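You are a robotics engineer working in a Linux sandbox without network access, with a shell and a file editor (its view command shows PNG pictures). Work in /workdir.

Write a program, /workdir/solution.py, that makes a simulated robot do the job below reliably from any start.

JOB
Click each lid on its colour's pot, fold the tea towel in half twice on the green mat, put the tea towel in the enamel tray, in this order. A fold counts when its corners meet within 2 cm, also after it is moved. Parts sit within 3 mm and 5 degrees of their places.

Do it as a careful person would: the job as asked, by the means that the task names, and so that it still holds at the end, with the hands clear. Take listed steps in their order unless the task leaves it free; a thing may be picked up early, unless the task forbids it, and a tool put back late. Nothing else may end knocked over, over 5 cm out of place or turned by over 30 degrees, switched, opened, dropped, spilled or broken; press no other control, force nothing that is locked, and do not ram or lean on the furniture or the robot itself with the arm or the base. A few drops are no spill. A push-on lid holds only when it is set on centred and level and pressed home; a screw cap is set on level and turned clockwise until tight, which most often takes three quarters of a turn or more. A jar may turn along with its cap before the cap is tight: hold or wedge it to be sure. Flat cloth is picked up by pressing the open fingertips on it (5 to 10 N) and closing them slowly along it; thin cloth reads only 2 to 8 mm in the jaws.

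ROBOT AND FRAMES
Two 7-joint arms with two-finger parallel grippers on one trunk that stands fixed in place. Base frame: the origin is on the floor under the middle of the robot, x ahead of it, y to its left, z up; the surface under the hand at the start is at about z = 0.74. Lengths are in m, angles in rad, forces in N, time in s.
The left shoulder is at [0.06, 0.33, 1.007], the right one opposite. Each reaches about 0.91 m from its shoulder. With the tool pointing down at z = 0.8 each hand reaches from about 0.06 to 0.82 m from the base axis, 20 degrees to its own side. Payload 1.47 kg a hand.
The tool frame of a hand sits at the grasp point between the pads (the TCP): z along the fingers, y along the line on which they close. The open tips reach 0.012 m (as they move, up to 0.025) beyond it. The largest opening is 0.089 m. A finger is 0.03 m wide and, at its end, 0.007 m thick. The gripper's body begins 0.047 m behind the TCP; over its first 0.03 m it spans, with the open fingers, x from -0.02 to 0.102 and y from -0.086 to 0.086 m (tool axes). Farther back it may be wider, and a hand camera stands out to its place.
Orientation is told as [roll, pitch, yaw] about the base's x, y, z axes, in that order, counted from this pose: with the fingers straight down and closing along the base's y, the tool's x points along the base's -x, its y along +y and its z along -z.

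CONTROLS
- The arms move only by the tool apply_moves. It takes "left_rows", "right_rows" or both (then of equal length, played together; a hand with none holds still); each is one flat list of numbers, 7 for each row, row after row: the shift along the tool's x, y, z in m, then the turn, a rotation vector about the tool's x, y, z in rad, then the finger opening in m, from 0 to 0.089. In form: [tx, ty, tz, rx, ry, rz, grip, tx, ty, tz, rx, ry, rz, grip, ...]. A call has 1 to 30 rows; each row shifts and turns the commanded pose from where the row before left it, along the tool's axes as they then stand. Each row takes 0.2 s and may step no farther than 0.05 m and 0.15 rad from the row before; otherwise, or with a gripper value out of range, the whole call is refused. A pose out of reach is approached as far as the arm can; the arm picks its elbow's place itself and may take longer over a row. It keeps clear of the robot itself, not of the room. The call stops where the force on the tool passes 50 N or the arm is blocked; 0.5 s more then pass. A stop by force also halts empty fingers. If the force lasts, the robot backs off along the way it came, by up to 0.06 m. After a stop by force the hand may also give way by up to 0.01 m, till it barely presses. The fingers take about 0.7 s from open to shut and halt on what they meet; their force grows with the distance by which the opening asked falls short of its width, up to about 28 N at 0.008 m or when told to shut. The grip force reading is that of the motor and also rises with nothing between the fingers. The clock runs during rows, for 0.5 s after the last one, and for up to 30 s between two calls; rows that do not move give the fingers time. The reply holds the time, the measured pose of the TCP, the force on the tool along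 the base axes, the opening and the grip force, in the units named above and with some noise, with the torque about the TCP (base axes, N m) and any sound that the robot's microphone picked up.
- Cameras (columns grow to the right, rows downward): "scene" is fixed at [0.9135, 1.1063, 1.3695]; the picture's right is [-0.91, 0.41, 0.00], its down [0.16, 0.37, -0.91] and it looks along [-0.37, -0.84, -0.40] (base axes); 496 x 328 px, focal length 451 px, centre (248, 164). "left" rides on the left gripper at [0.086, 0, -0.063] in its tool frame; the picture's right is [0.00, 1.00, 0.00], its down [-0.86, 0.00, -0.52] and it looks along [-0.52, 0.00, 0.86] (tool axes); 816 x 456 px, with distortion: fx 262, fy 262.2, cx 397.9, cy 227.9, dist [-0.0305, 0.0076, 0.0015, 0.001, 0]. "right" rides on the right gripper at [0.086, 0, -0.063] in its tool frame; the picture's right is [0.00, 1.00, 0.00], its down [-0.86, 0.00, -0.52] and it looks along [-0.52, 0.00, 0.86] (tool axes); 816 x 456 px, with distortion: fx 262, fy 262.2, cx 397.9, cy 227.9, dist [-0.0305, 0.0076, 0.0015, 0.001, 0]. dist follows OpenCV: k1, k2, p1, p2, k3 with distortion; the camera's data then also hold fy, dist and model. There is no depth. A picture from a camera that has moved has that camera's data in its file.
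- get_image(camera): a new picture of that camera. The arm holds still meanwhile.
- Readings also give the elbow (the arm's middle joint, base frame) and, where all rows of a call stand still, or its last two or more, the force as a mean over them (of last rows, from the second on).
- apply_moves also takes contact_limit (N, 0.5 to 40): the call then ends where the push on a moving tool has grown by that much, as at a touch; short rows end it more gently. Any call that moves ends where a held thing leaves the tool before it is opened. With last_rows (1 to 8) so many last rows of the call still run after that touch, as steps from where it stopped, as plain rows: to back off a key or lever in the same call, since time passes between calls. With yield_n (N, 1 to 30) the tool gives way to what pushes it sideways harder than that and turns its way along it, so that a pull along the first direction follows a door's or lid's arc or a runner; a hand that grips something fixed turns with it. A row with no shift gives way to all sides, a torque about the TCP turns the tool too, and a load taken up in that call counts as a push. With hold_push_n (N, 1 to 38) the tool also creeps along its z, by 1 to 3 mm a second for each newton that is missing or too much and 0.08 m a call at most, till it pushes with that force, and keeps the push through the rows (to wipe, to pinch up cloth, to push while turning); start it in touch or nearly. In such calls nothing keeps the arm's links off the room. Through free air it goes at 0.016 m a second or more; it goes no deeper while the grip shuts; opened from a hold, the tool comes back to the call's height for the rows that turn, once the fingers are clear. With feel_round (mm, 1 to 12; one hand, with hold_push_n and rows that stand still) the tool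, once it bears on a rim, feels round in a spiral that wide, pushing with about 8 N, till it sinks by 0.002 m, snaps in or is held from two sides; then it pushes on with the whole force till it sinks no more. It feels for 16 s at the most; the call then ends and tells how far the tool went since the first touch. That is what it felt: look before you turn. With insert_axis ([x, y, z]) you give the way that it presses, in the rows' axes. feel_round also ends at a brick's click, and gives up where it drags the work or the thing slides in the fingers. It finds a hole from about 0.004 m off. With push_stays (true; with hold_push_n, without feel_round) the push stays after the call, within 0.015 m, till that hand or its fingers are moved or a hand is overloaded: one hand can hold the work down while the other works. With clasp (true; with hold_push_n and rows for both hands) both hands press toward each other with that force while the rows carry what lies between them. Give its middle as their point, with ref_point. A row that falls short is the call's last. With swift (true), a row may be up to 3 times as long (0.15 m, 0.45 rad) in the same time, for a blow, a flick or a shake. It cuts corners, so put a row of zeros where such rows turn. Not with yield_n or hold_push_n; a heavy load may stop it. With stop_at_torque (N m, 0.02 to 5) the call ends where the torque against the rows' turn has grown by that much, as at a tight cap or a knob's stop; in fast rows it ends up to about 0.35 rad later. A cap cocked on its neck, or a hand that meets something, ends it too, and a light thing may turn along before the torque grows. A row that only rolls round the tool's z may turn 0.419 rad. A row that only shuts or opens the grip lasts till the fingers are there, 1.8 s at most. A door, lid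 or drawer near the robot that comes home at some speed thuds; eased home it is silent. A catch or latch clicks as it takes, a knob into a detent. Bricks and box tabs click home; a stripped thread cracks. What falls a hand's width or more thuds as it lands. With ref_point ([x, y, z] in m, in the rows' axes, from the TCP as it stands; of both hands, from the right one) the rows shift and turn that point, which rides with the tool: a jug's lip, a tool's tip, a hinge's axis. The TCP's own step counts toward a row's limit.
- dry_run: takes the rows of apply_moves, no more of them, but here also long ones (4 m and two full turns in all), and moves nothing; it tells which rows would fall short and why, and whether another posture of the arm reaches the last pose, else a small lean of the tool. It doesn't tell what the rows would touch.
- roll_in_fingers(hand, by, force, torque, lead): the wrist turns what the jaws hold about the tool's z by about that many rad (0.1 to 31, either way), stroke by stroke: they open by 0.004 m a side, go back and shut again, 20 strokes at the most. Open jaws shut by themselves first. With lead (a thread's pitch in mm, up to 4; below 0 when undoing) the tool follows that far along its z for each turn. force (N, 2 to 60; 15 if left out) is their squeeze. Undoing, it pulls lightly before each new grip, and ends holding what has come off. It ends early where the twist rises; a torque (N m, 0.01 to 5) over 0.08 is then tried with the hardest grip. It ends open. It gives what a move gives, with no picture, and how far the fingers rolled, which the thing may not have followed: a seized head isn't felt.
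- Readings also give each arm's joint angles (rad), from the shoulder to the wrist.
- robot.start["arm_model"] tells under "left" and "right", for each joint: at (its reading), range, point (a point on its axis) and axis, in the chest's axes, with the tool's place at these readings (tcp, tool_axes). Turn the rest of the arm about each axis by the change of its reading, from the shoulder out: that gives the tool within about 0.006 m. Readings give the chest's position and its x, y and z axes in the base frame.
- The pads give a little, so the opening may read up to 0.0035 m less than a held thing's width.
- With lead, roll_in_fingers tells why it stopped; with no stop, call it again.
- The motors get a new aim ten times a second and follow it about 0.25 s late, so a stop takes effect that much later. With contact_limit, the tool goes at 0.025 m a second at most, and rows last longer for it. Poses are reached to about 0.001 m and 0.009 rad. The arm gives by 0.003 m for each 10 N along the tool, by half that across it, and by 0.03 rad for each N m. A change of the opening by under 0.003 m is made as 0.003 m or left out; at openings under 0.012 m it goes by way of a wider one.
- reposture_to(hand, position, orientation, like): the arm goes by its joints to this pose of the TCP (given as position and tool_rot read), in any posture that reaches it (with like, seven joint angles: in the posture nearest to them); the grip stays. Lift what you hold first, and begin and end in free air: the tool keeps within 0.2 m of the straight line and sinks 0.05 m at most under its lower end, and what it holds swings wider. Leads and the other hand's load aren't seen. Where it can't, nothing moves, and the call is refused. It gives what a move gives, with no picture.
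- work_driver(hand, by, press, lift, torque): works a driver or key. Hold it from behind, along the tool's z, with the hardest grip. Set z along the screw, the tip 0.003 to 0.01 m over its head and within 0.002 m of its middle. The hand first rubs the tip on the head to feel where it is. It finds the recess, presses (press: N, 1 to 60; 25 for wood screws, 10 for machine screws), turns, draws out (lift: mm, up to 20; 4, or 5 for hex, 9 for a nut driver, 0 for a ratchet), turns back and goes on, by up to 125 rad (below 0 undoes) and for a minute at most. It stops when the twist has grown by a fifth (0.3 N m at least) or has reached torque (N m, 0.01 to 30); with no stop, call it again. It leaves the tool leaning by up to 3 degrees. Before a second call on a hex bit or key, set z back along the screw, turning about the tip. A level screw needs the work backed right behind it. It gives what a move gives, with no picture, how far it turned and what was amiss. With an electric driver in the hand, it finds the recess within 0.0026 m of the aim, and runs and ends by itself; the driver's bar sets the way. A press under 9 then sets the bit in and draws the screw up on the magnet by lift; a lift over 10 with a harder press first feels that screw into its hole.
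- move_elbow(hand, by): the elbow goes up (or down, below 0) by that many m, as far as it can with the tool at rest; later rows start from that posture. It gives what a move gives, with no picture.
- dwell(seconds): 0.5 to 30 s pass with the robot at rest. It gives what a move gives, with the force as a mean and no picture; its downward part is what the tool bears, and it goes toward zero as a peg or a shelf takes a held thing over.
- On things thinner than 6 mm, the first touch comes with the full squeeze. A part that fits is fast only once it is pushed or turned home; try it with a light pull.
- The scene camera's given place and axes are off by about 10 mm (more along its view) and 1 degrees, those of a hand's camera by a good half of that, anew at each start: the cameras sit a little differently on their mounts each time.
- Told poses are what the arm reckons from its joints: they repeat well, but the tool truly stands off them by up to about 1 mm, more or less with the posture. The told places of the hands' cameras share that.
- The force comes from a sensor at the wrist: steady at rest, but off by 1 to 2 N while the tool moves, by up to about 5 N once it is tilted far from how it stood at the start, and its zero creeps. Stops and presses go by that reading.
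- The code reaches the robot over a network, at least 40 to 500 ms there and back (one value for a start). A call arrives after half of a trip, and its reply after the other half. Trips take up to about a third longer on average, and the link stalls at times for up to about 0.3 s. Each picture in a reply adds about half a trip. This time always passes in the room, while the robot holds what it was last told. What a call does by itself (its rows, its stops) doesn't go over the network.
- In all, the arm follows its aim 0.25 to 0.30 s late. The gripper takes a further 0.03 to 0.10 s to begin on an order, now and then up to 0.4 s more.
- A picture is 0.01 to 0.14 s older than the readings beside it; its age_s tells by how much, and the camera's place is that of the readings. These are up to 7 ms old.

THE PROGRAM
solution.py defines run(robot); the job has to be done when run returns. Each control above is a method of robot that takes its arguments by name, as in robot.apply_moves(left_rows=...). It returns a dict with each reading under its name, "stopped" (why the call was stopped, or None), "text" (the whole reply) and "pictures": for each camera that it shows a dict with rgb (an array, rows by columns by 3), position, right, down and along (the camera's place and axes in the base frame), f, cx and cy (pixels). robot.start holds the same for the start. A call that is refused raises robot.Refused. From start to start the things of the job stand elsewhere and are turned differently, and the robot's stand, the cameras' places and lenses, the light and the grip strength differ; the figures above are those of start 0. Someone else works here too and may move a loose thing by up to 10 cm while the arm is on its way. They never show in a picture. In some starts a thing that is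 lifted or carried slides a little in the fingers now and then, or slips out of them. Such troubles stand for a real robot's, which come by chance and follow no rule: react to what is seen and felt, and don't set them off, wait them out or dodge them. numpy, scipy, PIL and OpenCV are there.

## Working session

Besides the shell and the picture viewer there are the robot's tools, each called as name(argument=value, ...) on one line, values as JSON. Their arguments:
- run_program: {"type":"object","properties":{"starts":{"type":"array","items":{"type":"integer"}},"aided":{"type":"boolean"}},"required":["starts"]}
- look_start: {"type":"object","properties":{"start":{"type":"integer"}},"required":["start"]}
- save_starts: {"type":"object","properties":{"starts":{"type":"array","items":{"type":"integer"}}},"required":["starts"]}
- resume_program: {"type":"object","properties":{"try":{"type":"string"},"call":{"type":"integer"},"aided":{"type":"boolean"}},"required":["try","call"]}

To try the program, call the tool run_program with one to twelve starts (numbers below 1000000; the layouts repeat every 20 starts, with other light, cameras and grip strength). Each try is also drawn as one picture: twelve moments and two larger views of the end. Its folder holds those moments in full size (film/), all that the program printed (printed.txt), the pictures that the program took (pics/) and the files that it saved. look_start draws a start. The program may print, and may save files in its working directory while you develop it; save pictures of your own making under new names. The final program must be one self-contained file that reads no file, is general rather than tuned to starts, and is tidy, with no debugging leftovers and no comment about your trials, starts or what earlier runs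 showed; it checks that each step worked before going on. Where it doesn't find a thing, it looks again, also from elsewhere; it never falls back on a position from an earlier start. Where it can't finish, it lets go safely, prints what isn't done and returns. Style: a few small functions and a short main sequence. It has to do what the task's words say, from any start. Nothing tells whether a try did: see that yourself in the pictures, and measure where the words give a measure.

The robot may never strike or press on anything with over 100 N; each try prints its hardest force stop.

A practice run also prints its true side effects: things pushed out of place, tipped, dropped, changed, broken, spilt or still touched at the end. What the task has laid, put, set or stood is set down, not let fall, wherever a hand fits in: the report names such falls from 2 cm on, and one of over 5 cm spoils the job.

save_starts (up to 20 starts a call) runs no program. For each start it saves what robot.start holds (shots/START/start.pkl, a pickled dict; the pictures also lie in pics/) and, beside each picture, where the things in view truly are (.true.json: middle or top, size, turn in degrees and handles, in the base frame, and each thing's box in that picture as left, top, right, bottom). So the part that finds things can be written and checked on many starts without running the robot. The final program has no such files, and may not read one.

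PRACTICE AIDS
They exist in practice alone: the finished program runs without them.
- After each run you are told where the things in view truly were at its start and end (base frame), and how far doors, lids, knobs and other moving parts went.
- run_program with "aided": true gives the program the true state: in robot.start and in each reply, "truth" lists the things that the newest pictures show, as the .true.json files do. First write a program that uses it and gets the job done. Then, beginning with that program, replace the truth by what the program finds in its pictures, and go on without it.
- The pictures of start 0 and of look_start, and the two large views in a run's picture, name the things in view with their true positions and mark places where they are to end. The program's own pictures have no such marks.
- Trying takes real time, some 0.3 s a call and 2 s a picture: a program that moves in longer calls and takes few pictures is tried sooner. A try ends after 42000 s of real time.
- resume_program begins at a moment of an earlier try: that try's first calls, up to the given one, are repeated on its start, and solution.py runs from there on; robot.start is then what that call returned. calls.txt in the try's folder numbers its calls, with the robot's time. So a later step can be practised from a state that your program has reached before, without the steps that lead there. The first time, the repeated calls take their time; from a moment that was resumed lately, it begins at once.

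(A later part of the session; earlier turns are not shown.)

```bash
cd /workdir; ls; ls src dev; wc -l src/*; cat src/0_head.py src/1_arms.py
```

```text
dev
pics
runs
shots
solution.py
src
start0
dev:
build.sh
cal0.py
crop.py
e1.py
e10.py
e2.py
e3.py
e4.py
e5.py
e6.py
e7.py
e8.py
e9.py
fake.py
kin.py
l0.py
l1.py
l2.py
l3.py
l4.py
l5.py
l6.py
l7.py
last.sh
lg.sh
lib0.py
lib1.py
lib2.py
lidsum.py
m_left.png
m_lids.py
m_right.png
m_scene.png
m_towel.py
mk.sh
mont.py
p0.py
rounds.py
sl.py
src_017
src_058
sum.sh
swap.py
t_cal.py
t_col.py
t_lid.py
t_pack.py
t_pair.py
t_tow.py
t_tow2.py
t_z.py
t_zoom.py
v.png
v.py
v1.png
v2.png
vis.py
vis2.py
vis3.py
wrap.py
x1.py
x_base.py
xmk.sh

src:
0_head.py
1_arms.py
2_sight.py
3_round_sight.py
4_towel_sight.py
5_lids.py
6_towel.py
   42 src/0_head.py
  120 src/1_arms.py
  148 src/2_sight.py
  108 src/3_round_sight.py
  128 src/4_towel_sight.py
  173 src/5_lids.py
  259 src/6_towel.py
  978 total
"""Clicks the lids on their pots, folds the tea towel twice on the mat and lays it in the tray."""
from collections import namedtuple

import cv2
import numpy as np
from numpy.linalg import norm
from scipy.optimize import least_squares, linear_sum_assignment
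from scipy.spatial.transform import Rotation as Rot

PI = np.pi
TABLE = 0.74
MAT_HALF = np.array([0.25, 0.32])
SIDE = {'left': 1, 'right': -1}
HANDS = tuple(SIDE)
OPEN = 0.089


class Unfinished(Exception):
    """A step that could not be done."""


def unit(v):
    v = np.asarray(v, float)
    return v / np.maximum(norm(v, axis=-1, keepdims=True), 1e-9)


def heading(v):
    return np.arctan2(v[1], v[0])


def towards(angle):
    return np.array([np.cos(angle), np.sin(angle)])


def across(v):
    return np.array([-v[1], v[0]])


def bell(error, width):
    return np.exp(-(error / width) ** 2)


# ---------------------------------------------------------------- arms
# A pose is [x, y, z, yaw, lean x, lean y]; the lean swings the fingertips out from straight down.

def tool_axes(yaw, lean):
    turn = Rot.from_rotvec([lean[1], -lean[0], 0]) * Rot.from_rotvec([0, 0, yaw])
    return turn.as_matrix() @ np.diag([-1.0, 1.0, -1.0])


def from_shoulder(hand, xy):
    return np.asarray(xy[:2]) - [0.06, 0.33 * SIDE[hand]]


def needed_lean(hand, xy, z, way=None):
    """The least lean, outward or else along the line 'way', with which the hand reaches this point."""
    out = from_shoulder(hand, xy)
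    way = unit(out) if way is None or abs(way @ unit(out)) < 0.4 else way * np.sign(way @ out)
    for lean in np.arange(0, 1.5, 0.02):
        axis = np.r_[way * np.sin(lean), -np.cos(lean)]
        wrist = np.r_[out, z - 1.007] - 0.247 * axis
        if np.hypot(norm(np.cross(wrist, axis)) - 0.076, wrist @ axis) < 0.635:
            break
    return way * lean


def at(hand, xy, z, yaw, lean=None):
    """The pose whose fingertips stand where those of an upright tool at (xy, z) would."""
    lean = needed_lean(hand, xy, z) if lean is None else lean
    return np.r_[np.r_[xy[:2], z] - 0.024 * (tool_axes(yaw, lean)[:, 2] + [0, 0, 1]), yaw, lean]


def touching(hand, xy, z, yaw, onward=(0, 0)):
    """Like 'at', but with both fingertips level and their lowest edges on the spot, even farther onward."""
    lean = needed_lean(hand, xy + onward, z, towards(yaw))
    edge = 0.015 * lean / max(norm(lean), 0.1)
    return at(hand, xy + edge, z + 0.015 * np.sin(norm(lean)), yaw, lean)


def camera_over(xy, height, yaw, tip=0.35):
    """The pose that puts the hand's camera that high above a point of the table."""
    lean = -towards(yaw) * tip
    return np.r_[np.r_[xy, TABLE + height] - tool_axes(yaw, lean) @ [0.086, 0, -0.063], yaw, lean]


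def yaw_closing_along(hand, angle, xy, later_turn=0.0):
    """The yaw that closes the jaws along this angle and leaves the wrist most room."""
    easiest = heading(from_shoulder(hand, xy)) / 2 + SIDE[hand] * PI - later_turn / 2
    return easiest + (angle - easiest) % PI - PI / 2


def row(a, b, grip):
    first, second = tool_axes(a[3], a[4:]), tool_axes(b[3], b[4:])
    return [*(first.T @ (b[:3] - a[:3])), *Rot.from_matrix(first.T @ second).as_rotvec(), grip]


class Rig:
    """The robot, its latest readings and what is known of the cameras and the mat."""

    def __init__(self, robot):
        self.robot, self.last = robot, robot.start
        self.grip = {hand: OPEN for hand in HANDS}
        self.mount = {hand: np.zeros(6) for hand in HANDS}
        self.cast = {hand: np.zeros(2) for hand in HANDS}
        self.mat = None
        self.snaps = 0          # how many the microphone has picked up
        self.free_edge = -1     # the towel's edge that was laid down first: -1 near, 1 far

    def pose(self, hand):
        turn = Rot.from_euler('xyz', self.last[hand + '_tool_rot'])
        place, along = self.last[hand + '_position'], turn.apply([0, 0, -1])
        lean = unit(along[:2]) * np.arctan2(norm(along[:2]), -along[2])
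        yaw = heading((Rot.from_rotvec([-lean[1], lean[0], 0]) * turn).apply([1, 0, 0]))
        wrist = heading(from_shoulder(hand, place)) + SIDE[hand] * (PI + self.last[hand + '_joint angles'][6])
        return np.r_[place, yaw + 2 * PI * np.round((wrist - yaw) / (2 * PI)), lean]

    def nudged(self, hand, x=0.0, y=0.0, z=0.0):
        """The pose that has the fingertips so far from where they are."""
        pose = self.pose(hand)
        place = pose[:3] + 0.024 * (tool_axes(pose[3], pose[4:])[:, 2] + [0, 0, 1]) + [x, y, z]
        return at(hand, place, place[2], pose[3])

    def gap(self, hand):
        return self.last[hand + '_finger_gap']

    def holds(self, *hands):
        return all(self.grip[hand] == 0 and 0.001 < self.gap(hand) < 0.018 for hand in hands)

    def play(self, rows, **options):
        """Plays rows for one or both hands; tells whether all of them ran."""
        for k in range(0, max(map(len, rows.values())), 30):
            flat = {hand + '_rows': np.ravel(rows[hand][k:k + 30]).tolist() for hand in rows}
            self.last = self.robot.apply_moves(**flat, **options)
            self.snaps += 'snap' in self.last['text'].partition('heard:')[2]
            if self.last['stopped']:
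                return False
        return True

    def go(self, ways, grip=None, step=0.048, swift=False, **options):
        """Moves hands through poses ({hand: [pose, ...]}), in step with each other."""
        turn = 0.138
        if swift:
            step, turn, options = 0.12, 0.38, dict(options, swift=True)
        if grip is not None:
            self.grip.update(dict.fromkeys(ways, grip))
        paths = {hand: [self.pose(hand)] for hand in ways}
        for aims in zip(*ways.values()):
            legs = [aim - paths[hand][-1] for hand, aim in zip(ways, aims)]
            count = int(max(max(norm(leg[:3]) / step, norm(leg[3:]) / turn) for leg in legs)) + 1
            for hand, aim in zip(ways, aims):
                paths[hand] += list(np.linspace(paths[hand][-1], aim, count + 1)[1:])
        rows = {hand: [row(a, b, self.grip[hand]) for a, b in zip(path, path[1:])] for hand, path in paths.items()}
        return self.play(rows, **options)

    def fingers(self, hands, gaps):
        self.grip.update(dict.fromkeys(hands, gaps[-1]))
        return self.play({hand: [[0] * 6 + [gap] for gap in gaps] for hand in hands})

    def view(self, hand):
        return View(self.robot.get_image(camera=hand)['pictures'][hand], self.mount[hand], self.cast[hand])
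```

```bash
cd /workdir; cat src/2_sight.py src/3_round_sight.py
```

```text
# ---------------------------------------------------------------- cameras

MAT_TINT = np.array([-0.44, -0.17])     # log(red / green), log(blue / green) under white light
CELL = 0.002                            # the grain of plans drawn from pictures


class View:
    """A hand camera's picture and geometry; mount (shift, turn) and cast are the camera's errors."""

    def __init__(self, picture, mount, cast):
        self.rgb = picture['rgb']
        self.lens = np.array([[picture['f'], 0, picture['cx']], [0, picture['fy'], picture['cy']], [0, 0, 1.0]])
        self.dist = np.array(picture['dist'], float)
        self.told_axes = Rot.from_matrix(np.array([picture[k] for k in ('right', 'down', 'along')]).T).as_matrix()
        self.told_place = np.array(picture['position'], float)
        self.correct(mount)
        smooth = cv2.GaussianBlur(self.rgb.astype(np.float32), (0, 0), 0.8)
        self.light = smooth[..., 1]
        self.tint = np.log((smooth[..., ::2] + 4) / (smooth[..., 1:2] + 4)) - cast
        red, blue = np.moveaxis(self.tint + cast, -1, 0)
        self.mat = biggest(closed((red < -0.2) & (blue < 0.15) & (blue - red > 0.12) & (self.light > 25), 1))
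        self.mat_tints = (self.tint + cast)[self.mat]

    def correct(self, mount):
        self.place = self.told_place + self.told_axes @ mount[:3]
        self.axes = self.told_axes @ Rot.from_rotvec(mount[3:]).as_matrix()

    def pixel(self, points):
        local = (np.asarray(points, float) - self.place) @ self.axes
        x, y = np.moveaxis(np.clip(local[..., :2] / np.maximum(local[..., 2:], 1e-6), -2.2, 2.2), -1, 0)
        k1, k2, p1, p2, k3 = self.dist
        r2 = x * x + y * y
        radial = 1 + r2 * (k1 + r2 * (k2 + r2 * k3))
        u = x * radial + 2 * p1 * x * y + p2 * (r2 + 2 * x * x)
        v = y * radial + p1 * (r2 + 2 * y * y) + 2 * p2 * x * y
        return np.stack([u, v], -1) * np.diag(self.lens)[:2] + self.lens[:2, 2]

    def rays(self, pixels):
        flat = cv2.undistortPoints(np.asarray(pixels, float).reshape(-1, 1, 2), self.lens, self.dist)[:, 0]
        return np.c_[flat, np.ones(len(flat))]

    def ground(self, rays, z):
        way = rays @ self.axes.T
        return self.place[:2] + way[:, :2] * (z - self.place[2]) / np.minimum(way[:, 2:], -1e-3)

    def read(self, image, xy, z):
        """The values of an image (of this picture's shape) at points of a level plane."""
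        pixels = self.pixel(np.concatenate([xy, np.full_like(xy[..., :1], z)], -1))
        return sample(image, pixels)


def sample(image, pixels):
    spots = np.asarray(pixels, np.float32).reshape(len(pixels), -1, 2)
    values = cv2.remap(image.astype(np.float32), spots, None, cv2.INTER_LINEAR)
    return values.reshape(pixels.shape[:-1] + image.shape[2:])


def grid(low, high, cell):
    return np.stack(np.meshgrid(*[np.arange(a, b, cell) for a, b in zip(low, high)], indexing='ij'), -1)


def morphed(mask, how, radius):
    ball = cv2.getStructuringElement(cv2.MORPH_ELLIPSE, (2 * radius + 1,) * 2)
    return cv2.morphologyEx(mask.astype(np.uint8), how, ball) > 0


def closed(mask, radius):
    return morphed(mask, cv2.MORPH_CLOSE, radius)


def opened(mask, radius):
    return morphed(mask, cv2.MORPH_OPEN, radius)


def biggest(mask):
    count, labels, stats, _ = cv2.connectedComponentsWithStats(mask.astype(np.uint8), connectivity=4)
    return labels == 1 + np.argmax(stats[1:, 4]) if count > 1 else mask


def border(mask):
    """The (column, row) points round a mask's one patch."""
    found = cv2.findContours(mask.astype(np.uint8), cv2.RETR_EXTERNAL, cv2.CHAIN_APPROX_NONE)[0]
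    return max(found, key=len)[:, 0].astype(float) if found else np.zeros((0, 2))


def area(outline):
    return cv2.contourArea(outline.astype(np.float32))


def long_axis(outline):
    """The direction (leftward) of the longer side of the least rectangle round an outline."""
    _, (a, b), turn = cv2.minAreaRect(outline.astype(np.float32))
    along = towards(np.radians(turn) + (PI / 2 if b > a else 0))
    return along * np.sign(along[1] or 1)


def softened(misfit):
    """Residuals for a least-squares fit that outliers hardly pull."""
    return np.sign(misfit) * np.sqrt(np.log1p(misfit ** 2))


def mat_edge(view):
    """Rays to the points where the mat meets wood."""
    points = border(view.mat)
    if len(points) < 50:
        return np.zeros((0, 3))
    normal = unit(np.roll(points, -4, 0) - np.roll(points, 4, 0))[:, ::-1] * [-1, 1]
    steps = np.arange(-4, 5.01, 0.5)
    colours = sample(view.rgb, points[:, None] + steps[:, None] * normal[:, None])
    redness = colours[..., 0] - colours[..., 1]
    inner, outer = redness[:, :3].mean(1), redness[:, -3:].mean(1)
    share = np.clip((redness - inner[:, None]) / np.maximum(outer - inner, 1)[:, None], 0, 1)
    edge = points + (steps[-1] + 0.25 - 0.5 * share.sum(1))[:, None] * normal
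    red, green, blue = (colours[:, -3:].mean(1) + 4).T
    half = np.array(view.mat.shape[::-1]) / 2
    good = (red > 1.12 * green) & (green > 1.15 * blue) & (outer - inner > 25) & (abs(points - half) < half - 7).all(1)
    return view.rays(edge[good][::2]) if good.any() else np.zeros((0, 3))


def calibrate(rig, views):
    """Fits the mat's place and the cameras' errors to the mat as seen in [(hand, view), ...]."""
    edges = [mat_edge(view) for _, view in views]
    cells = grid((0, -1), (1.3, 0.7), 0.004)
    green = biggest(opened(np.max([view.read(view.mat, cells, TABLE) > 0.5 for _, view in views], 0), 3))
    if green.sum() < 5000:
        raise Unfinished('the green mat is not in sight')
    middle, _, turn = cv2.minAreaRect(cells[green].astype(np.float32))
    x = np.r_[np.zeros(12), middle, (np.radians(turn) + PI / 4) % (PI / 2) - PI / 4, 0, 0]
    spread = np.tile([0.005] * 3 + [0.01] * 3, 2)

    def cost(x, scale):
        misfit = []
        for (hand, view), rays in zip(views, edges):
            k = HANDS.index(hand)
            view.correct(x[6 * k:6 * k + 6])
            points = view.ground(rays, TABLE)
            off = (abs((points - x[12:14]) @ np.c_[towards(x[14]), across(towards(x[14]))]) - MAT_HALF).max(1)
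            distance = np.hypot(norm(points - view.place[:2], axis=1), view.place[2] - TABLE)
            misfit.append(off * 0.4 / distance - x[15 + k])
        return np.r_[0.5 * softened(np.concatenate(misfit) / scale), x[:12] / spread, x[15:] / 0.0003]

    for scale in (0.01, 0.003, 0.001, 0.0005):
        x = least_squares(cost, x, x_scale=0.003, max_nfev=15, args=(scale,)).x
    rig.mount, rig.mat = {'left': x[:6], 'right': x[6:12]}, x[12:14]
    for hand in HANDS:
        rig.cast[hand] = np.median(np.concatenate([view.mat_tints for own, view in views if own == hand]), 0) - MAT_TINT


# ---------------------------------------------------------------- seeing the lids, the pots and the tray

TINTS = {'wood': (0.21, -0.31), 'mat': MAT_TINT, 'plain': (0, 0),
         'pink': (0.35, 0.2), 'green': (-0.5, -0.47), 'red': (0.8, -0.03)}
COLOURS = 'red', 'green', 'pink', 'white', 'black'
Round = namedtuple('Round', 'radius height z')      # z: the usual height of its middle
LID, POT = Round(0.021, 0.016, 0.757), Round(0.0175, 0.026, 0.776)
PITCH = 0.056                                       # from pot to pot in the rack
TRAY_HALF, TRAY_FLOOR, TRAY_RIM = np.array([0.15, 0.1175]), 0.753, 0.774
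RING = towards(np.arange(96) * PI / 48).T


def colour_masks(view):
    """For each of TINTS and COLOURS, the pixels that show it."""
    nearest = np.argmin([norm(view.tint - tint, axis=-1) for tint in TINTS.values()], 0)
    nearest[(view.light < 35) & (norm(view.tint, axis=-1) < 0.3)] = list(TINTS).index('plain')
    masks = {name: nearest == k for k, name in enumerate(TINTS)}
    return dict(masks, white=masks['plain'] & (view.light > 85), black=masks['plain'] & (view.light < 135))


def rims(pose, shape):
    """Points round both rims of a cylinder; its pose is [x, y, z, turn about x, turn about y]."""
    points = np.c_[np.r_[RING, RING] * shape.radius, np.repeat([0.5, -0.5], len(RING)) * shape.height]
    return Rot.from_rotvec([*pose[3:], 0]).apply(points) + pose[:3]


def outline_reach(view, own, behind, points, span):
    """Directions in the picture, and how far along each the thing near these points reaches."""
    ways, pixels = RING[::2], view.pixel(points)
    edge = pixels[np.argmax(pixels @ ways.T, 0)]
    steps = np.arange(-span - 2.5, span + 2.6, 0.5)
    lines = edge[:, None] + steps[:, None] * ways[:, None]
    colours = sample(view.rgb, lines)
    change = norm(colours[:, 6:-4] - colours[:, 4:-6], axis=2)
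    rating = change * sample(own, lines)[:, :-10] * sample(behind, lines)[:, 10:]
    best = rating.argmax(1)[:, None]
    weight = np.maximum(change - np.take_along_axis(change, best, 1) / 2, 0) * (abs(np.arange(change.shape[1]) - best) <= 3)
    reach = (edge * ways).sum(1) + weight @ steps[5:-5] / np.maximum(weight.sum(1), 1e-6)
    return ways[rating.max(1) > 5], reach[rating.max(1) > 5]


def fit_round(view, colour, shape, guess, spread):
    """The pose of a lid or pot near a guess, and the share of its outline that bears it out."""
    masks = colour_masks(view)
    own, behind = masks[colour], ~masks[colour] & ~masks['black']
    scaled = np.zeros(5)
    for span, scale in ((0.01, 2), (0.005, 1), (0.002, 0.5)):
        span = np.ceil(span * view.lens[0, 0] / norm(view.place - guess[:3]))
        ways, reach = outline_reach(view, own, behind, rims(guess + scaled * spread, shape), span)

        def misfit(x):
            return (view.pixel(rims(guess + x * spread, shape)) @ ways.T).max(0) - reach

        scaled = least_squares(lambda x: np.r_[softened(misfit(x) / scale), x], scaled, max_nfev=20).x
    return guess + scaled * spread, np.sum(abs(misfit(scaled)) < 1) / 48


def spot_scores(plans, shape):
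    """For each colour and cell, how well a round thing of this shape explains the plans of all views."""
    radius = norm(grid((-0.036, -0.036), (0.037, 0.037), CELL), axis=-1)
    inside, around = radius < shape.radius - 0.003, abs(radius - shape.radius - 0.01) < 0.004
    kernel = inside / inside.sum() - 1.3 * around / around.sum()
    return {colour: np.min([cv2.filter2D(plan[colour], -1, kernel) for plan in plans], 0) for colour in COLOURS}


def find_set(views, middle):
    """Where the pots and the loose lids are around this point, each as {colour: xy}."""
    cells = grid(middle - [0.2, 0.36], middle + [0.25, 0.36], CELL)
    masks = [colour_masks(view) for view in views]
    pots, lids = [spot_scores([{colour: view.read(mask[colour], cells, shape.z) for colour in COLOURS}
                               for view, mask in zip(views, masks)], shape) for shape in (POT, LID)]
    any_pot = np.max(list(pots.values()), 0).clip(0)

    def rack(angle):
        slots = np.round(np.outer(np.arange(-2, 3), towards(angle)) * PITCH / CELL).astype(int)
        total = sum(np.roll(any_pot, -slot, (0, 1)) for slot in slots)
        return total.max(), (slots + np.unravel_index(total.argmax(), total.shape)) % total.shape

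    score, slots = max(map(rack, np.arange(0, PI, 0.015)), key=lambda found: found[0])
    if score < 2:
        return {}, {}
    slots = tuple(slots.T)
    order = linear_sum_assignment([-pots[colour][slots] for colour in COLOURS])[1]
    loose = norm(cells[:, :, None] - cells[slots], axis=-1).min(-1) > 0.03
    lids = {colour: (score * loose).ravel() for colour, score in lids.items()}
    return (dict(zip(COLOURS, cells[slots][order])),
            {colour: cells.reshape(-1, 2)[score.argmax()] for colour, score in lids.items() if score.max() > 0.35})


def fit_rectangle(outline, half, guess):
    """[x, y, heading of its first axis] of the rectangle of this half size that an outline follows best."""
    def misfit(x):
        local = (outline - x[:2]) @ np.c_[towards(x[2]), across(towards(x[2]))]
        return softened((abs(local) - half).max(1) / 0.002)

    return least_squares(misfit, guess, x_scale=0.003).x


def find_tray(view):
    """The middle of the tray and the direction of its length (leftward), or None."""
    cells = grid(view.place[:2] - 0.35, view.place[:2] + 0.35, CELL)
    white = opened(closed(view.read(colour_masks(view)['white'], cells, TRAY_RIM) > 0.5, 2), 8)
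    for patch in cv2.findContours(white.astype(np.uint8), cv2.RETR_EXTERNAL, cv2.CHAIN_APPROX_NONE)[0]:
        outline = cells[patch[:, 0, 1], patch[:, 0, 0]]
        if abs(area(outline) / (4 * TRAY_HALF.prod()) - 1) < 0.15:
            x = fit_rectangle(outline, TRAY_HALF, np.r_[outline.mean(0), heading(long_axis(outline))])
            return x[:2], towards(x[2])
    return None
```

```bash
cd /workdir; cat src/4_towel_sight.py src/5_lids.py
```

```text
# ---------------------------------------------------------------- seeing the towel

LONG, SHORT = 0.433, 0.313      # the towel's edges
STRIPES = 0.038                 # how far its pairs of stripes run from the short edges
Tip = namedtuple('Tip', 'index place inward sharp clean long_edge')


def towel_outline(view, middle, half, z, mat):
    """The towel's outline within a box, anticlockwise and evenly spaced; empty if it isn't there."""
    cells = grid(middle - half, middle + half, CELL)
    red, blue = view.tint[..., 0], view.tint[..., 1]
    yellow = opened((blue < -0.22) & (red > -0.12) & (red < -0.41 * blue) & (view.light > 20), 1)
    yellow = view.read(yellow, cells, z) > 0.5
    not_mat = view.read((red > -0.15) & (view.light > 12), cells, z) > 0.5
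    on_mat = (abs(cells - mat) < MAT_HALF - 0.008).all(-1) & (cells[..., 1] < mat[1] + 0.28)
    body = biggest(closed(yellow, 6))
    nearby = morphed(body, cv2.MORPH_DILATE, 20)
    mask = biggest(opened(closed(not_mat & np.where(on_mat, nearby, body) | body & yellow, 1), 1))
    if mask.sum() * CELL ** 2 < 0.005:
        return np.zeros((0, 2))
    points = cells[0, 0] + border(mask)[:, ::-1] * CELL
    points = (points + np.roll(points, 1, 0) + np.roll(points, -1, 0)) / 3
    run = np.cumsum(norm(points - np.roll(points, 1, 0), axis=1))
    points = np.stack([np.interp(np.arange(0, run[-1], CELL), run, p, period=run[-1]) for p in points.T], 1)
    return points if cv2.contourArea(points.astype(np.float32), True) > 0 else points[::-1]


def fit_line(points):
    """Middle, direction (first to last) and scatter of points along a line."""
    middle = points.mean(0)
    _, sizes, axes = np.linalg.svd(points - middle, full_matrices=False)
    return middle, axes[0] * np.sign(axes[0] @ (points[-1] - points[0])), sizes[1] / np.sqrt(len(points))


def striped(view, corner, short_edge, long_edge):
    """0 to 1: how clearly the stripes run beside this edge of a corner."""
    spots = grid((0.006, -0.03), (0.04, 0.031), CELL) + [0, STRIPES]
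    redness = np.median(view.read(view.tint[..., 0], corner + spots @ [short_edge, long_edge], TABLE + 0.004), 0)
    return np.clip((redness[10:21].mean() - max(redness[:7].mean(), redness[-6:].mean())) / 0.08, 0, 1)


def tips(outline, view):
    """The points that jut out; 'clean' rates each as a true corner that lies flat."""
    def opening(span):
        ahead, behind = unit(np.roll(outline, -span, 0) - outline), unit(np.roll(outline, span, 0) - outline)
        return (heading(behind.T) - heading(ahead.T)) % (2 * PI), unit(ahead + behind)

    jut, inward = 0.7 * opening(10)[0] + 0.3 * opening(25)[0], opening(15)[1]
    found = []
    for i in np.flatnonzero((jut < 2.55) & (jut == np.min([np.roll(jut, k) for k in range(-14, 15)], 0))):
        (p, a, scatter_a), (q, b, scatter_b) = [
            fit_line(np.take(outline, i + way * np.arange(4, 22), 0, mode='wrap')) for way in (1, -1)]
        square, long_edge, corner = bell(a @ b, 0.35), a, outline[i]
        if square > 0.1:
            corner = p + a * np.linalg.solve(np.c_[a, -b], q - p)[0]
            square *= bell(max(scatter_a, scatter_b), 0.0025) * bell(norm(corner - outline[i]), 0.015)
            marks = striped(view, corner, a, b), striped(view, corner, b, a)
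            square, long_edge = square * abs(marks[0] - marks[1]), b if marks[0] > marks[1] else a
        found.append(Tip(i, outline[i], inward[i], np.clip(2.55 - jut[i], 0, 1), square, long_edge))
    return found


def lies_beyond(outline, pair):
    """Whether the towel lies on the far side of the line between two tips."""
    return (outline.mean(0) - pair['left'].place) @ across(pair['right'].place - pair['left'].place) > 0


def best_pair(outline, found):
    """The tips for the two hands: the ends of a long edge if possible, else far-flung ones."""
    def rating(pair):
        left, right = pair['left'], pair['right']
        span, way = norm(right.place - left.place), unit(right.place - left.place)
        overreach = sum(max(norm(from_shoulder(hand, pinch_point(pair[hand]))) - 0.71, 0) for hand in HANDS)
        if span < 0.33 or overreach > 0.04 or way[1] > -0.3:
            return 0
        between = np.roll(outline, -left.index, 0)[:(right.index - left.index) % len(outline)]
        straight = bell(np.percentile(abs((between - left.place) @ across(way)), 80), 0.02)
        pointing = left.clean * bell(norm(left.long_edge - way), 0.3) + right.clean * bell(norm(right.long_edge + way), 0.3)
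        edge = (3 if lies_beyond(outline, pair) else 1.5) * pointing + 2 * straight
        return edge * bell(span - 0.42, 0.09) + 0.2 * (left.sharp + right.sharp) + 8 * (min(span, 0.5) - 0.38) - 20 * overreach

    pair = max(({'left': left, 'right': right} for left in found for right in found), key=rating, default=None)
    return pair if pair and rating(pair) > 0.3 else None


def pinch_point(tip, inset=0.024):
    return tip.place + inset * tip.inward


Sheet = namedtuple('Sheet', 'middle along length widths near far')


def as_sheet(outline):
    """The outline taken as a rectangle: 'along' is its long axis (leftward), and 'widths' and 'near'
    give its width and its near edge's points at even steps from the right end to the left."""
    along = long_axis(outline)
    away = -across(along)
    s, t = outline @ along, outline @ away
    ends = np.percentile(s, [4, 96])
    stations = np.linspace(ends[0] + 0.025, ends[1] - 0.025, 21)
    near, far = np.array([[f(t[abs(s - k) < 0.003]) for k in stations] for f in (np.min, np.max)])
    middle = ends.mean() * along + np.median(near + far) / 2 * away
    edges = [np.outer(stations, along) + np.outer(edge, away) for edge in (near, far)]
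    return Sheet(middle, along, ends[1] - ends[0], far - near, *edges)


def exit_point(outline, start, way):
    """Where the line from start along way leaves the outline."""
    close = abs((outline - start) @ across(way)) < 0.012
    reach = (outline[close] - start) @ way
    return start + way * np.median(reach[reach > reach.max() - 0.01])


def sheet_corners(outline):
    """The corners of a spread towel as {(hand, edge): (tip, inward, shortfall)}; edge is -1 near, 1 far.
    The shortfall is how far the tip stays inside the rectangle that the towel's edges mark."""
    sheet = as_sheet(outline)
    x = fit_rectangle(outline, [LONG / 2, SHORT / 2], np.r_[sheet.middle, heading(sheet.along)])
    found = {}
    for hand in HANDS:
        for edge in (-1, 1):
            sideways, forward = SIDE[hand] * towards(x[2]), -edge * across(towards(x[2]))
            outward = unit(sideways + forward)
            beyond = (outline - x[:2] - sideways * LONG / 2 - forward * SHORT / 2) @ outward
            found[hand, edge] = outline[beyond > beyond.max() - 0.002].mean(0), -outward, -beyond.max()
    return found


# ---------------------------------------------------------------- first look, and the lids

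LID_YAW = 1.5 * PI      # the camera then looks along the table, away from the light
UNDER_TCP = 0.0172      # how far below the TCP the middle of a held lid is
SEATED = 0.789          # the middle of a lid that sits on its pot


def survey(rig):
    """Finds the mat and calibrates both hand cameras on it."""
    views = [(hand, View(rig.robot.start['pictures'][hand], np.zeros(6), 0)) for hand in HANDS]

    def look(left, right):
        rig.go({'left': [left], 'right': [right]}, swift=True)
        views.extend((hand, rig.view(hand)) for hand in HANDS)

    look(at('left', (0.4, 0.33), 1.1, PI, np.array([0.2, 0])), at('right', (0.45, -0.22), 1.15, -PI, np.array([0.35, 0])))
    calibrate(rig, views)
    look(at('left', rig.mat + [-0.18, 0.39], 0.95, PI / 2), camera_over(rig.mat + [-0.1, -0.05], 0.47, -PI / 2))
    look(camera_over(rig.mat + [-0.03, 0.28], 0.45, PI), camera_over(rig.mat + [-0.05, -0.12], 0.45, -PI))
    look(at('left', rig.mat + [-0.18, 0.57], 0.95, 1.5 * PI), camera_over(rig.mat + [-0.1, -0.1], 0.4, -1.5 * PI))
    calibrate(rig, views)


def look_down(rig, xy, height, yaw=LID_YAW, tip=0.45):
    """The left camera's view from that high above a point."""
    clear = rig.nudged('left', z=max(0, 0.85 - rig.pose('left')[2]))
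    rig.go({'left': [clear, camera_over(xy, height, yaw, tip)]}, swift=True)
    return rig.view('left')


def look_for_set(rig, wanted):
    """The pots and the loose lids; looks from elsewhere too while a wanted lid isn't found."""
    for shift in ((-0.15, 0.49), (-0.1, 0.42), (-0.05, 0.58), (0.05, 0.4)):
        middle = rig.mat + shift
        pots, lids = find_set([look_down(rig, middle + [0, y], 0.36) for y in (0.1, -0.05)], middle)
        if pots and all(colour in lids for colour in wanted):
            break
    if not pots:
        raise Unfinished('the pots are not in sight')
    return pots, lids


def look_closely(rig, colour, shape, xy, yaw=LID_YAW):
    """The exact place of a lid or pot, seen from straight above; None if it is no longer there."""
    view = look_down(rig, xy, shape.z + 0.17 - TABLE, yaw, 0.25)
    pose, share = fit_round(view, colour, shape, np.r_[xy, shape.z, 0, 0], np.array([0.02, 0.02, 0.005, 0, 0]))
    return pose[:2] if share > 0.6 else None


def true_up(rig, pots):
    """Corrects the left camera's place by seeing one pot from opposite sides."""
    for colour in ('pink', 'red', 'green'):
        turned, usual = [look_closely(rig, colour, POT, pots[colour], yaw) for yaw in (LID_YAW - PI, LID_YAW)]
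        if turned is not None and usual is not None:
            rig.mount['left'][:3] += rig.view('left').told_axes.T @ np.r_[turned - usual, 0] / 2
            return


def roomy_yaw(xy, lids, pots):
    """The yaw at which the open fingers round this lid keep clear of the other lids and the rack."""
    finger = grid((-0.015, 0.028), (0.016, 0.037), 0.005).reshape(-1, 2)

    def rating(yaw):
        points = xy + np.r_[finger, -finger] @ [towards(yaw), across(towards(yaw))]
        room = [norm(points - place, axis=1).min() - radius
                for places, radius in ((lids, LID.radius), (pots, 0.036)) for place in places]
        return min(*room, 0.007) - 0.001 * abs(yaw - LID_YAW)

    return max(LID_YAW + np.arange(-12, 4) * 0.2, key=rating)


def touch_down(rig, xy, z, force):
    """Lowers the left hand toward z until it meets something; gives the height that it reached."""
    rig.go({'left': [at('left', xy, z, rig.pose('left')[3])]}, step=0.003, contact_limit=force)
    return rig.pose('left')[2]


def holds_lid(rig):
    return rig.grip['left'] < 2 * LID.radius and abs(rig.gap('left') - 0.043) < 0.005


def pick_lid(rig, colour, xy, yaw):
    """Picks up a lid; gives how far it sits from the TCP toward the yaw, or None unless it is held level."""
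    rig.go({'left': [at('left', xy, z, yaw) for z in (0.83, 0.797)]}, grip=0.056)
    if touch_down(rig, xy, TABLE + 0.018, 3) > 0.778:
        return None
    rig.go({'left': [at('left', xy, rig.pose('left')[2] + 0.0025, yaw)]})
    rig.fingers(['left'], [0.048, 0.03])
    offset = (xy - rig.pose('left')[:2]) @ towards(yaw)
    rig.go({'left': [at('left', xy, 0.81, yaw)]}, step=0.02)
    guess = np.r_[rig.pose('left')[:3] - [0, 0, UNDER_TCP], 0, 0]
    pose, share = fit_round(rig.view('left'), colour, LID, guess, np.array([0.004, 0.004, 0.003, 0.3, 0.3]))
    level = share > 0.25 and norm(pose[3:]) < 0.1 and norm((pose - guess)[:3]) < 0.007
    return offset if holds_lid(rig) and level and rig.gap('left') < 0.0434 else None


def carry_lid(rig, xy, yaw, pots):
    """Carries the lid there, no higher than the pots on its way require."""
    start = rig.pose('left')
    path = np.linspace(start, at('left', xy, 0.8, yaw), int(norm(start[:2] - xy) / 0.025) + 2)
    path[:, 2] = [0.828 if min(norm(pose[:2] - pot) for pot in pots) < 0.075 else 0.81 for pose in path]
    return rig.go({'left': list(path)}) and holds_lid(rig)


def release_lid(rig):
    rig.fingers(['left'], [0.056])
    rig.go({'left': [rig.nudged('left', z=0.03)]}, step=0.02)


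def set_lid_down(rig, xy, pots):
    """Sets the lid down flat, to be picked up anew."""
    if carry_lid(rig, xy, LID_YAW, pots):
        touch_down(rig, xy, TABLE + 0.02, 6)
    release_lid(rig)


def seat_lid(rig, xy):
    """Lowers the lid on to its pot, feeling round if it meets the rim; tells whether it sits."""
    rig.go({'left': [at('left', xy, 0.819, rig.pose('left')[3])]})
    if touch_down(rig, xy, SEATED + UNDER_TCP - 0.005, 4) > SEATED + UNDER_TCP + 0.003:
        rig.play({'left': [[0] * 6 + [rig.grip['left']]] * 3}, hold_push_n=10, feel_round=4)
    return abs(rig.pose('left')[2] - SEATED - UNDER_TCP) < 0.0035


def press_lid(rig, xy, snaps):
    """Presses on the lid with the fingertips until it clicks; tells whether it did."""
    for force in (20, 38):
        if rig.snaps == snaps:
            rig.fingers(['left'], [0.02])
            rig.go({'left': [at('left', xy, SEATED + 0.038, rig.pose('left')[3])]})
            rig.play({'left': [[0] * 6 + [0.02]] * 8}, hold_push_n=force)
    return rig.snaps > snaps


def fit_lid(rig, colour, pots, lids, flat_places):
    """One go at clicking a lid on its pot; one that isn't held level is set down flat instead."""
    pot = look_closely(rig, colour, POT, pots[colour])
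    lid = None if pot is None else look_closely(rig, colour, LID, lids[colour])
    if lid is None:
        return False
    others = [place for other, place in lids.items() if other != colour]
    offset = pick_lid(rig, colour, lid, roomy_yaw(lid, others, pots.values()))
    if offset is not None:
        flat_places.append(lid)
        yaw = LID_YAW + heading(long_axis(np.array(list(pots.values())))) - PI / 2
        aim, snaps = pot - offset * towards(yaw), rig.snaps
        if carry_lid(rig, aim, yaw, pots.values()) and (seat_lid(rig, aim) or rig.snaps > snaps):
            release_lid(rig)
            return press_lid(rig, pot, snaps)
    if holds_lid(rig):
        free = [place for place in flat_places if all(norm(place - other) > 0.055 for other in others)]
        set_lid_down(rig, min(free, key=lambda place: norm(place - rig.pose('left')[:2])), pots.values())
    else:
        release_lid(rig)
    return False


def click_lids(rig):
    """Clicks each lid on its pot, the ones near the middle of the rack first."""
    due, flat_places = set(COLOURS), [rig.mat + [-0.17, 0.26], rig.mat + [-0.05, 0.26]]
    pots, lids = look_for_set(rig, due)
    true_up(rig, pots)
    for _ in range(20):
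        middle = np.mean(list(pots.values()), 0)
        colour = min(due & set(lids), key=lambda name: norm(lids[name] - middle), default=None)
        if colour and fit_lid(rig, colour, pots, lids, flat_places):
            due.remove(colour)
            del lids[colour]
        else:
            pots, lids = look_for_set(rig, due)
        if not due:
            return
    raise Unfinished('not clicked on: the ' + ', '.join(sorted(due)) + ' lid')
```

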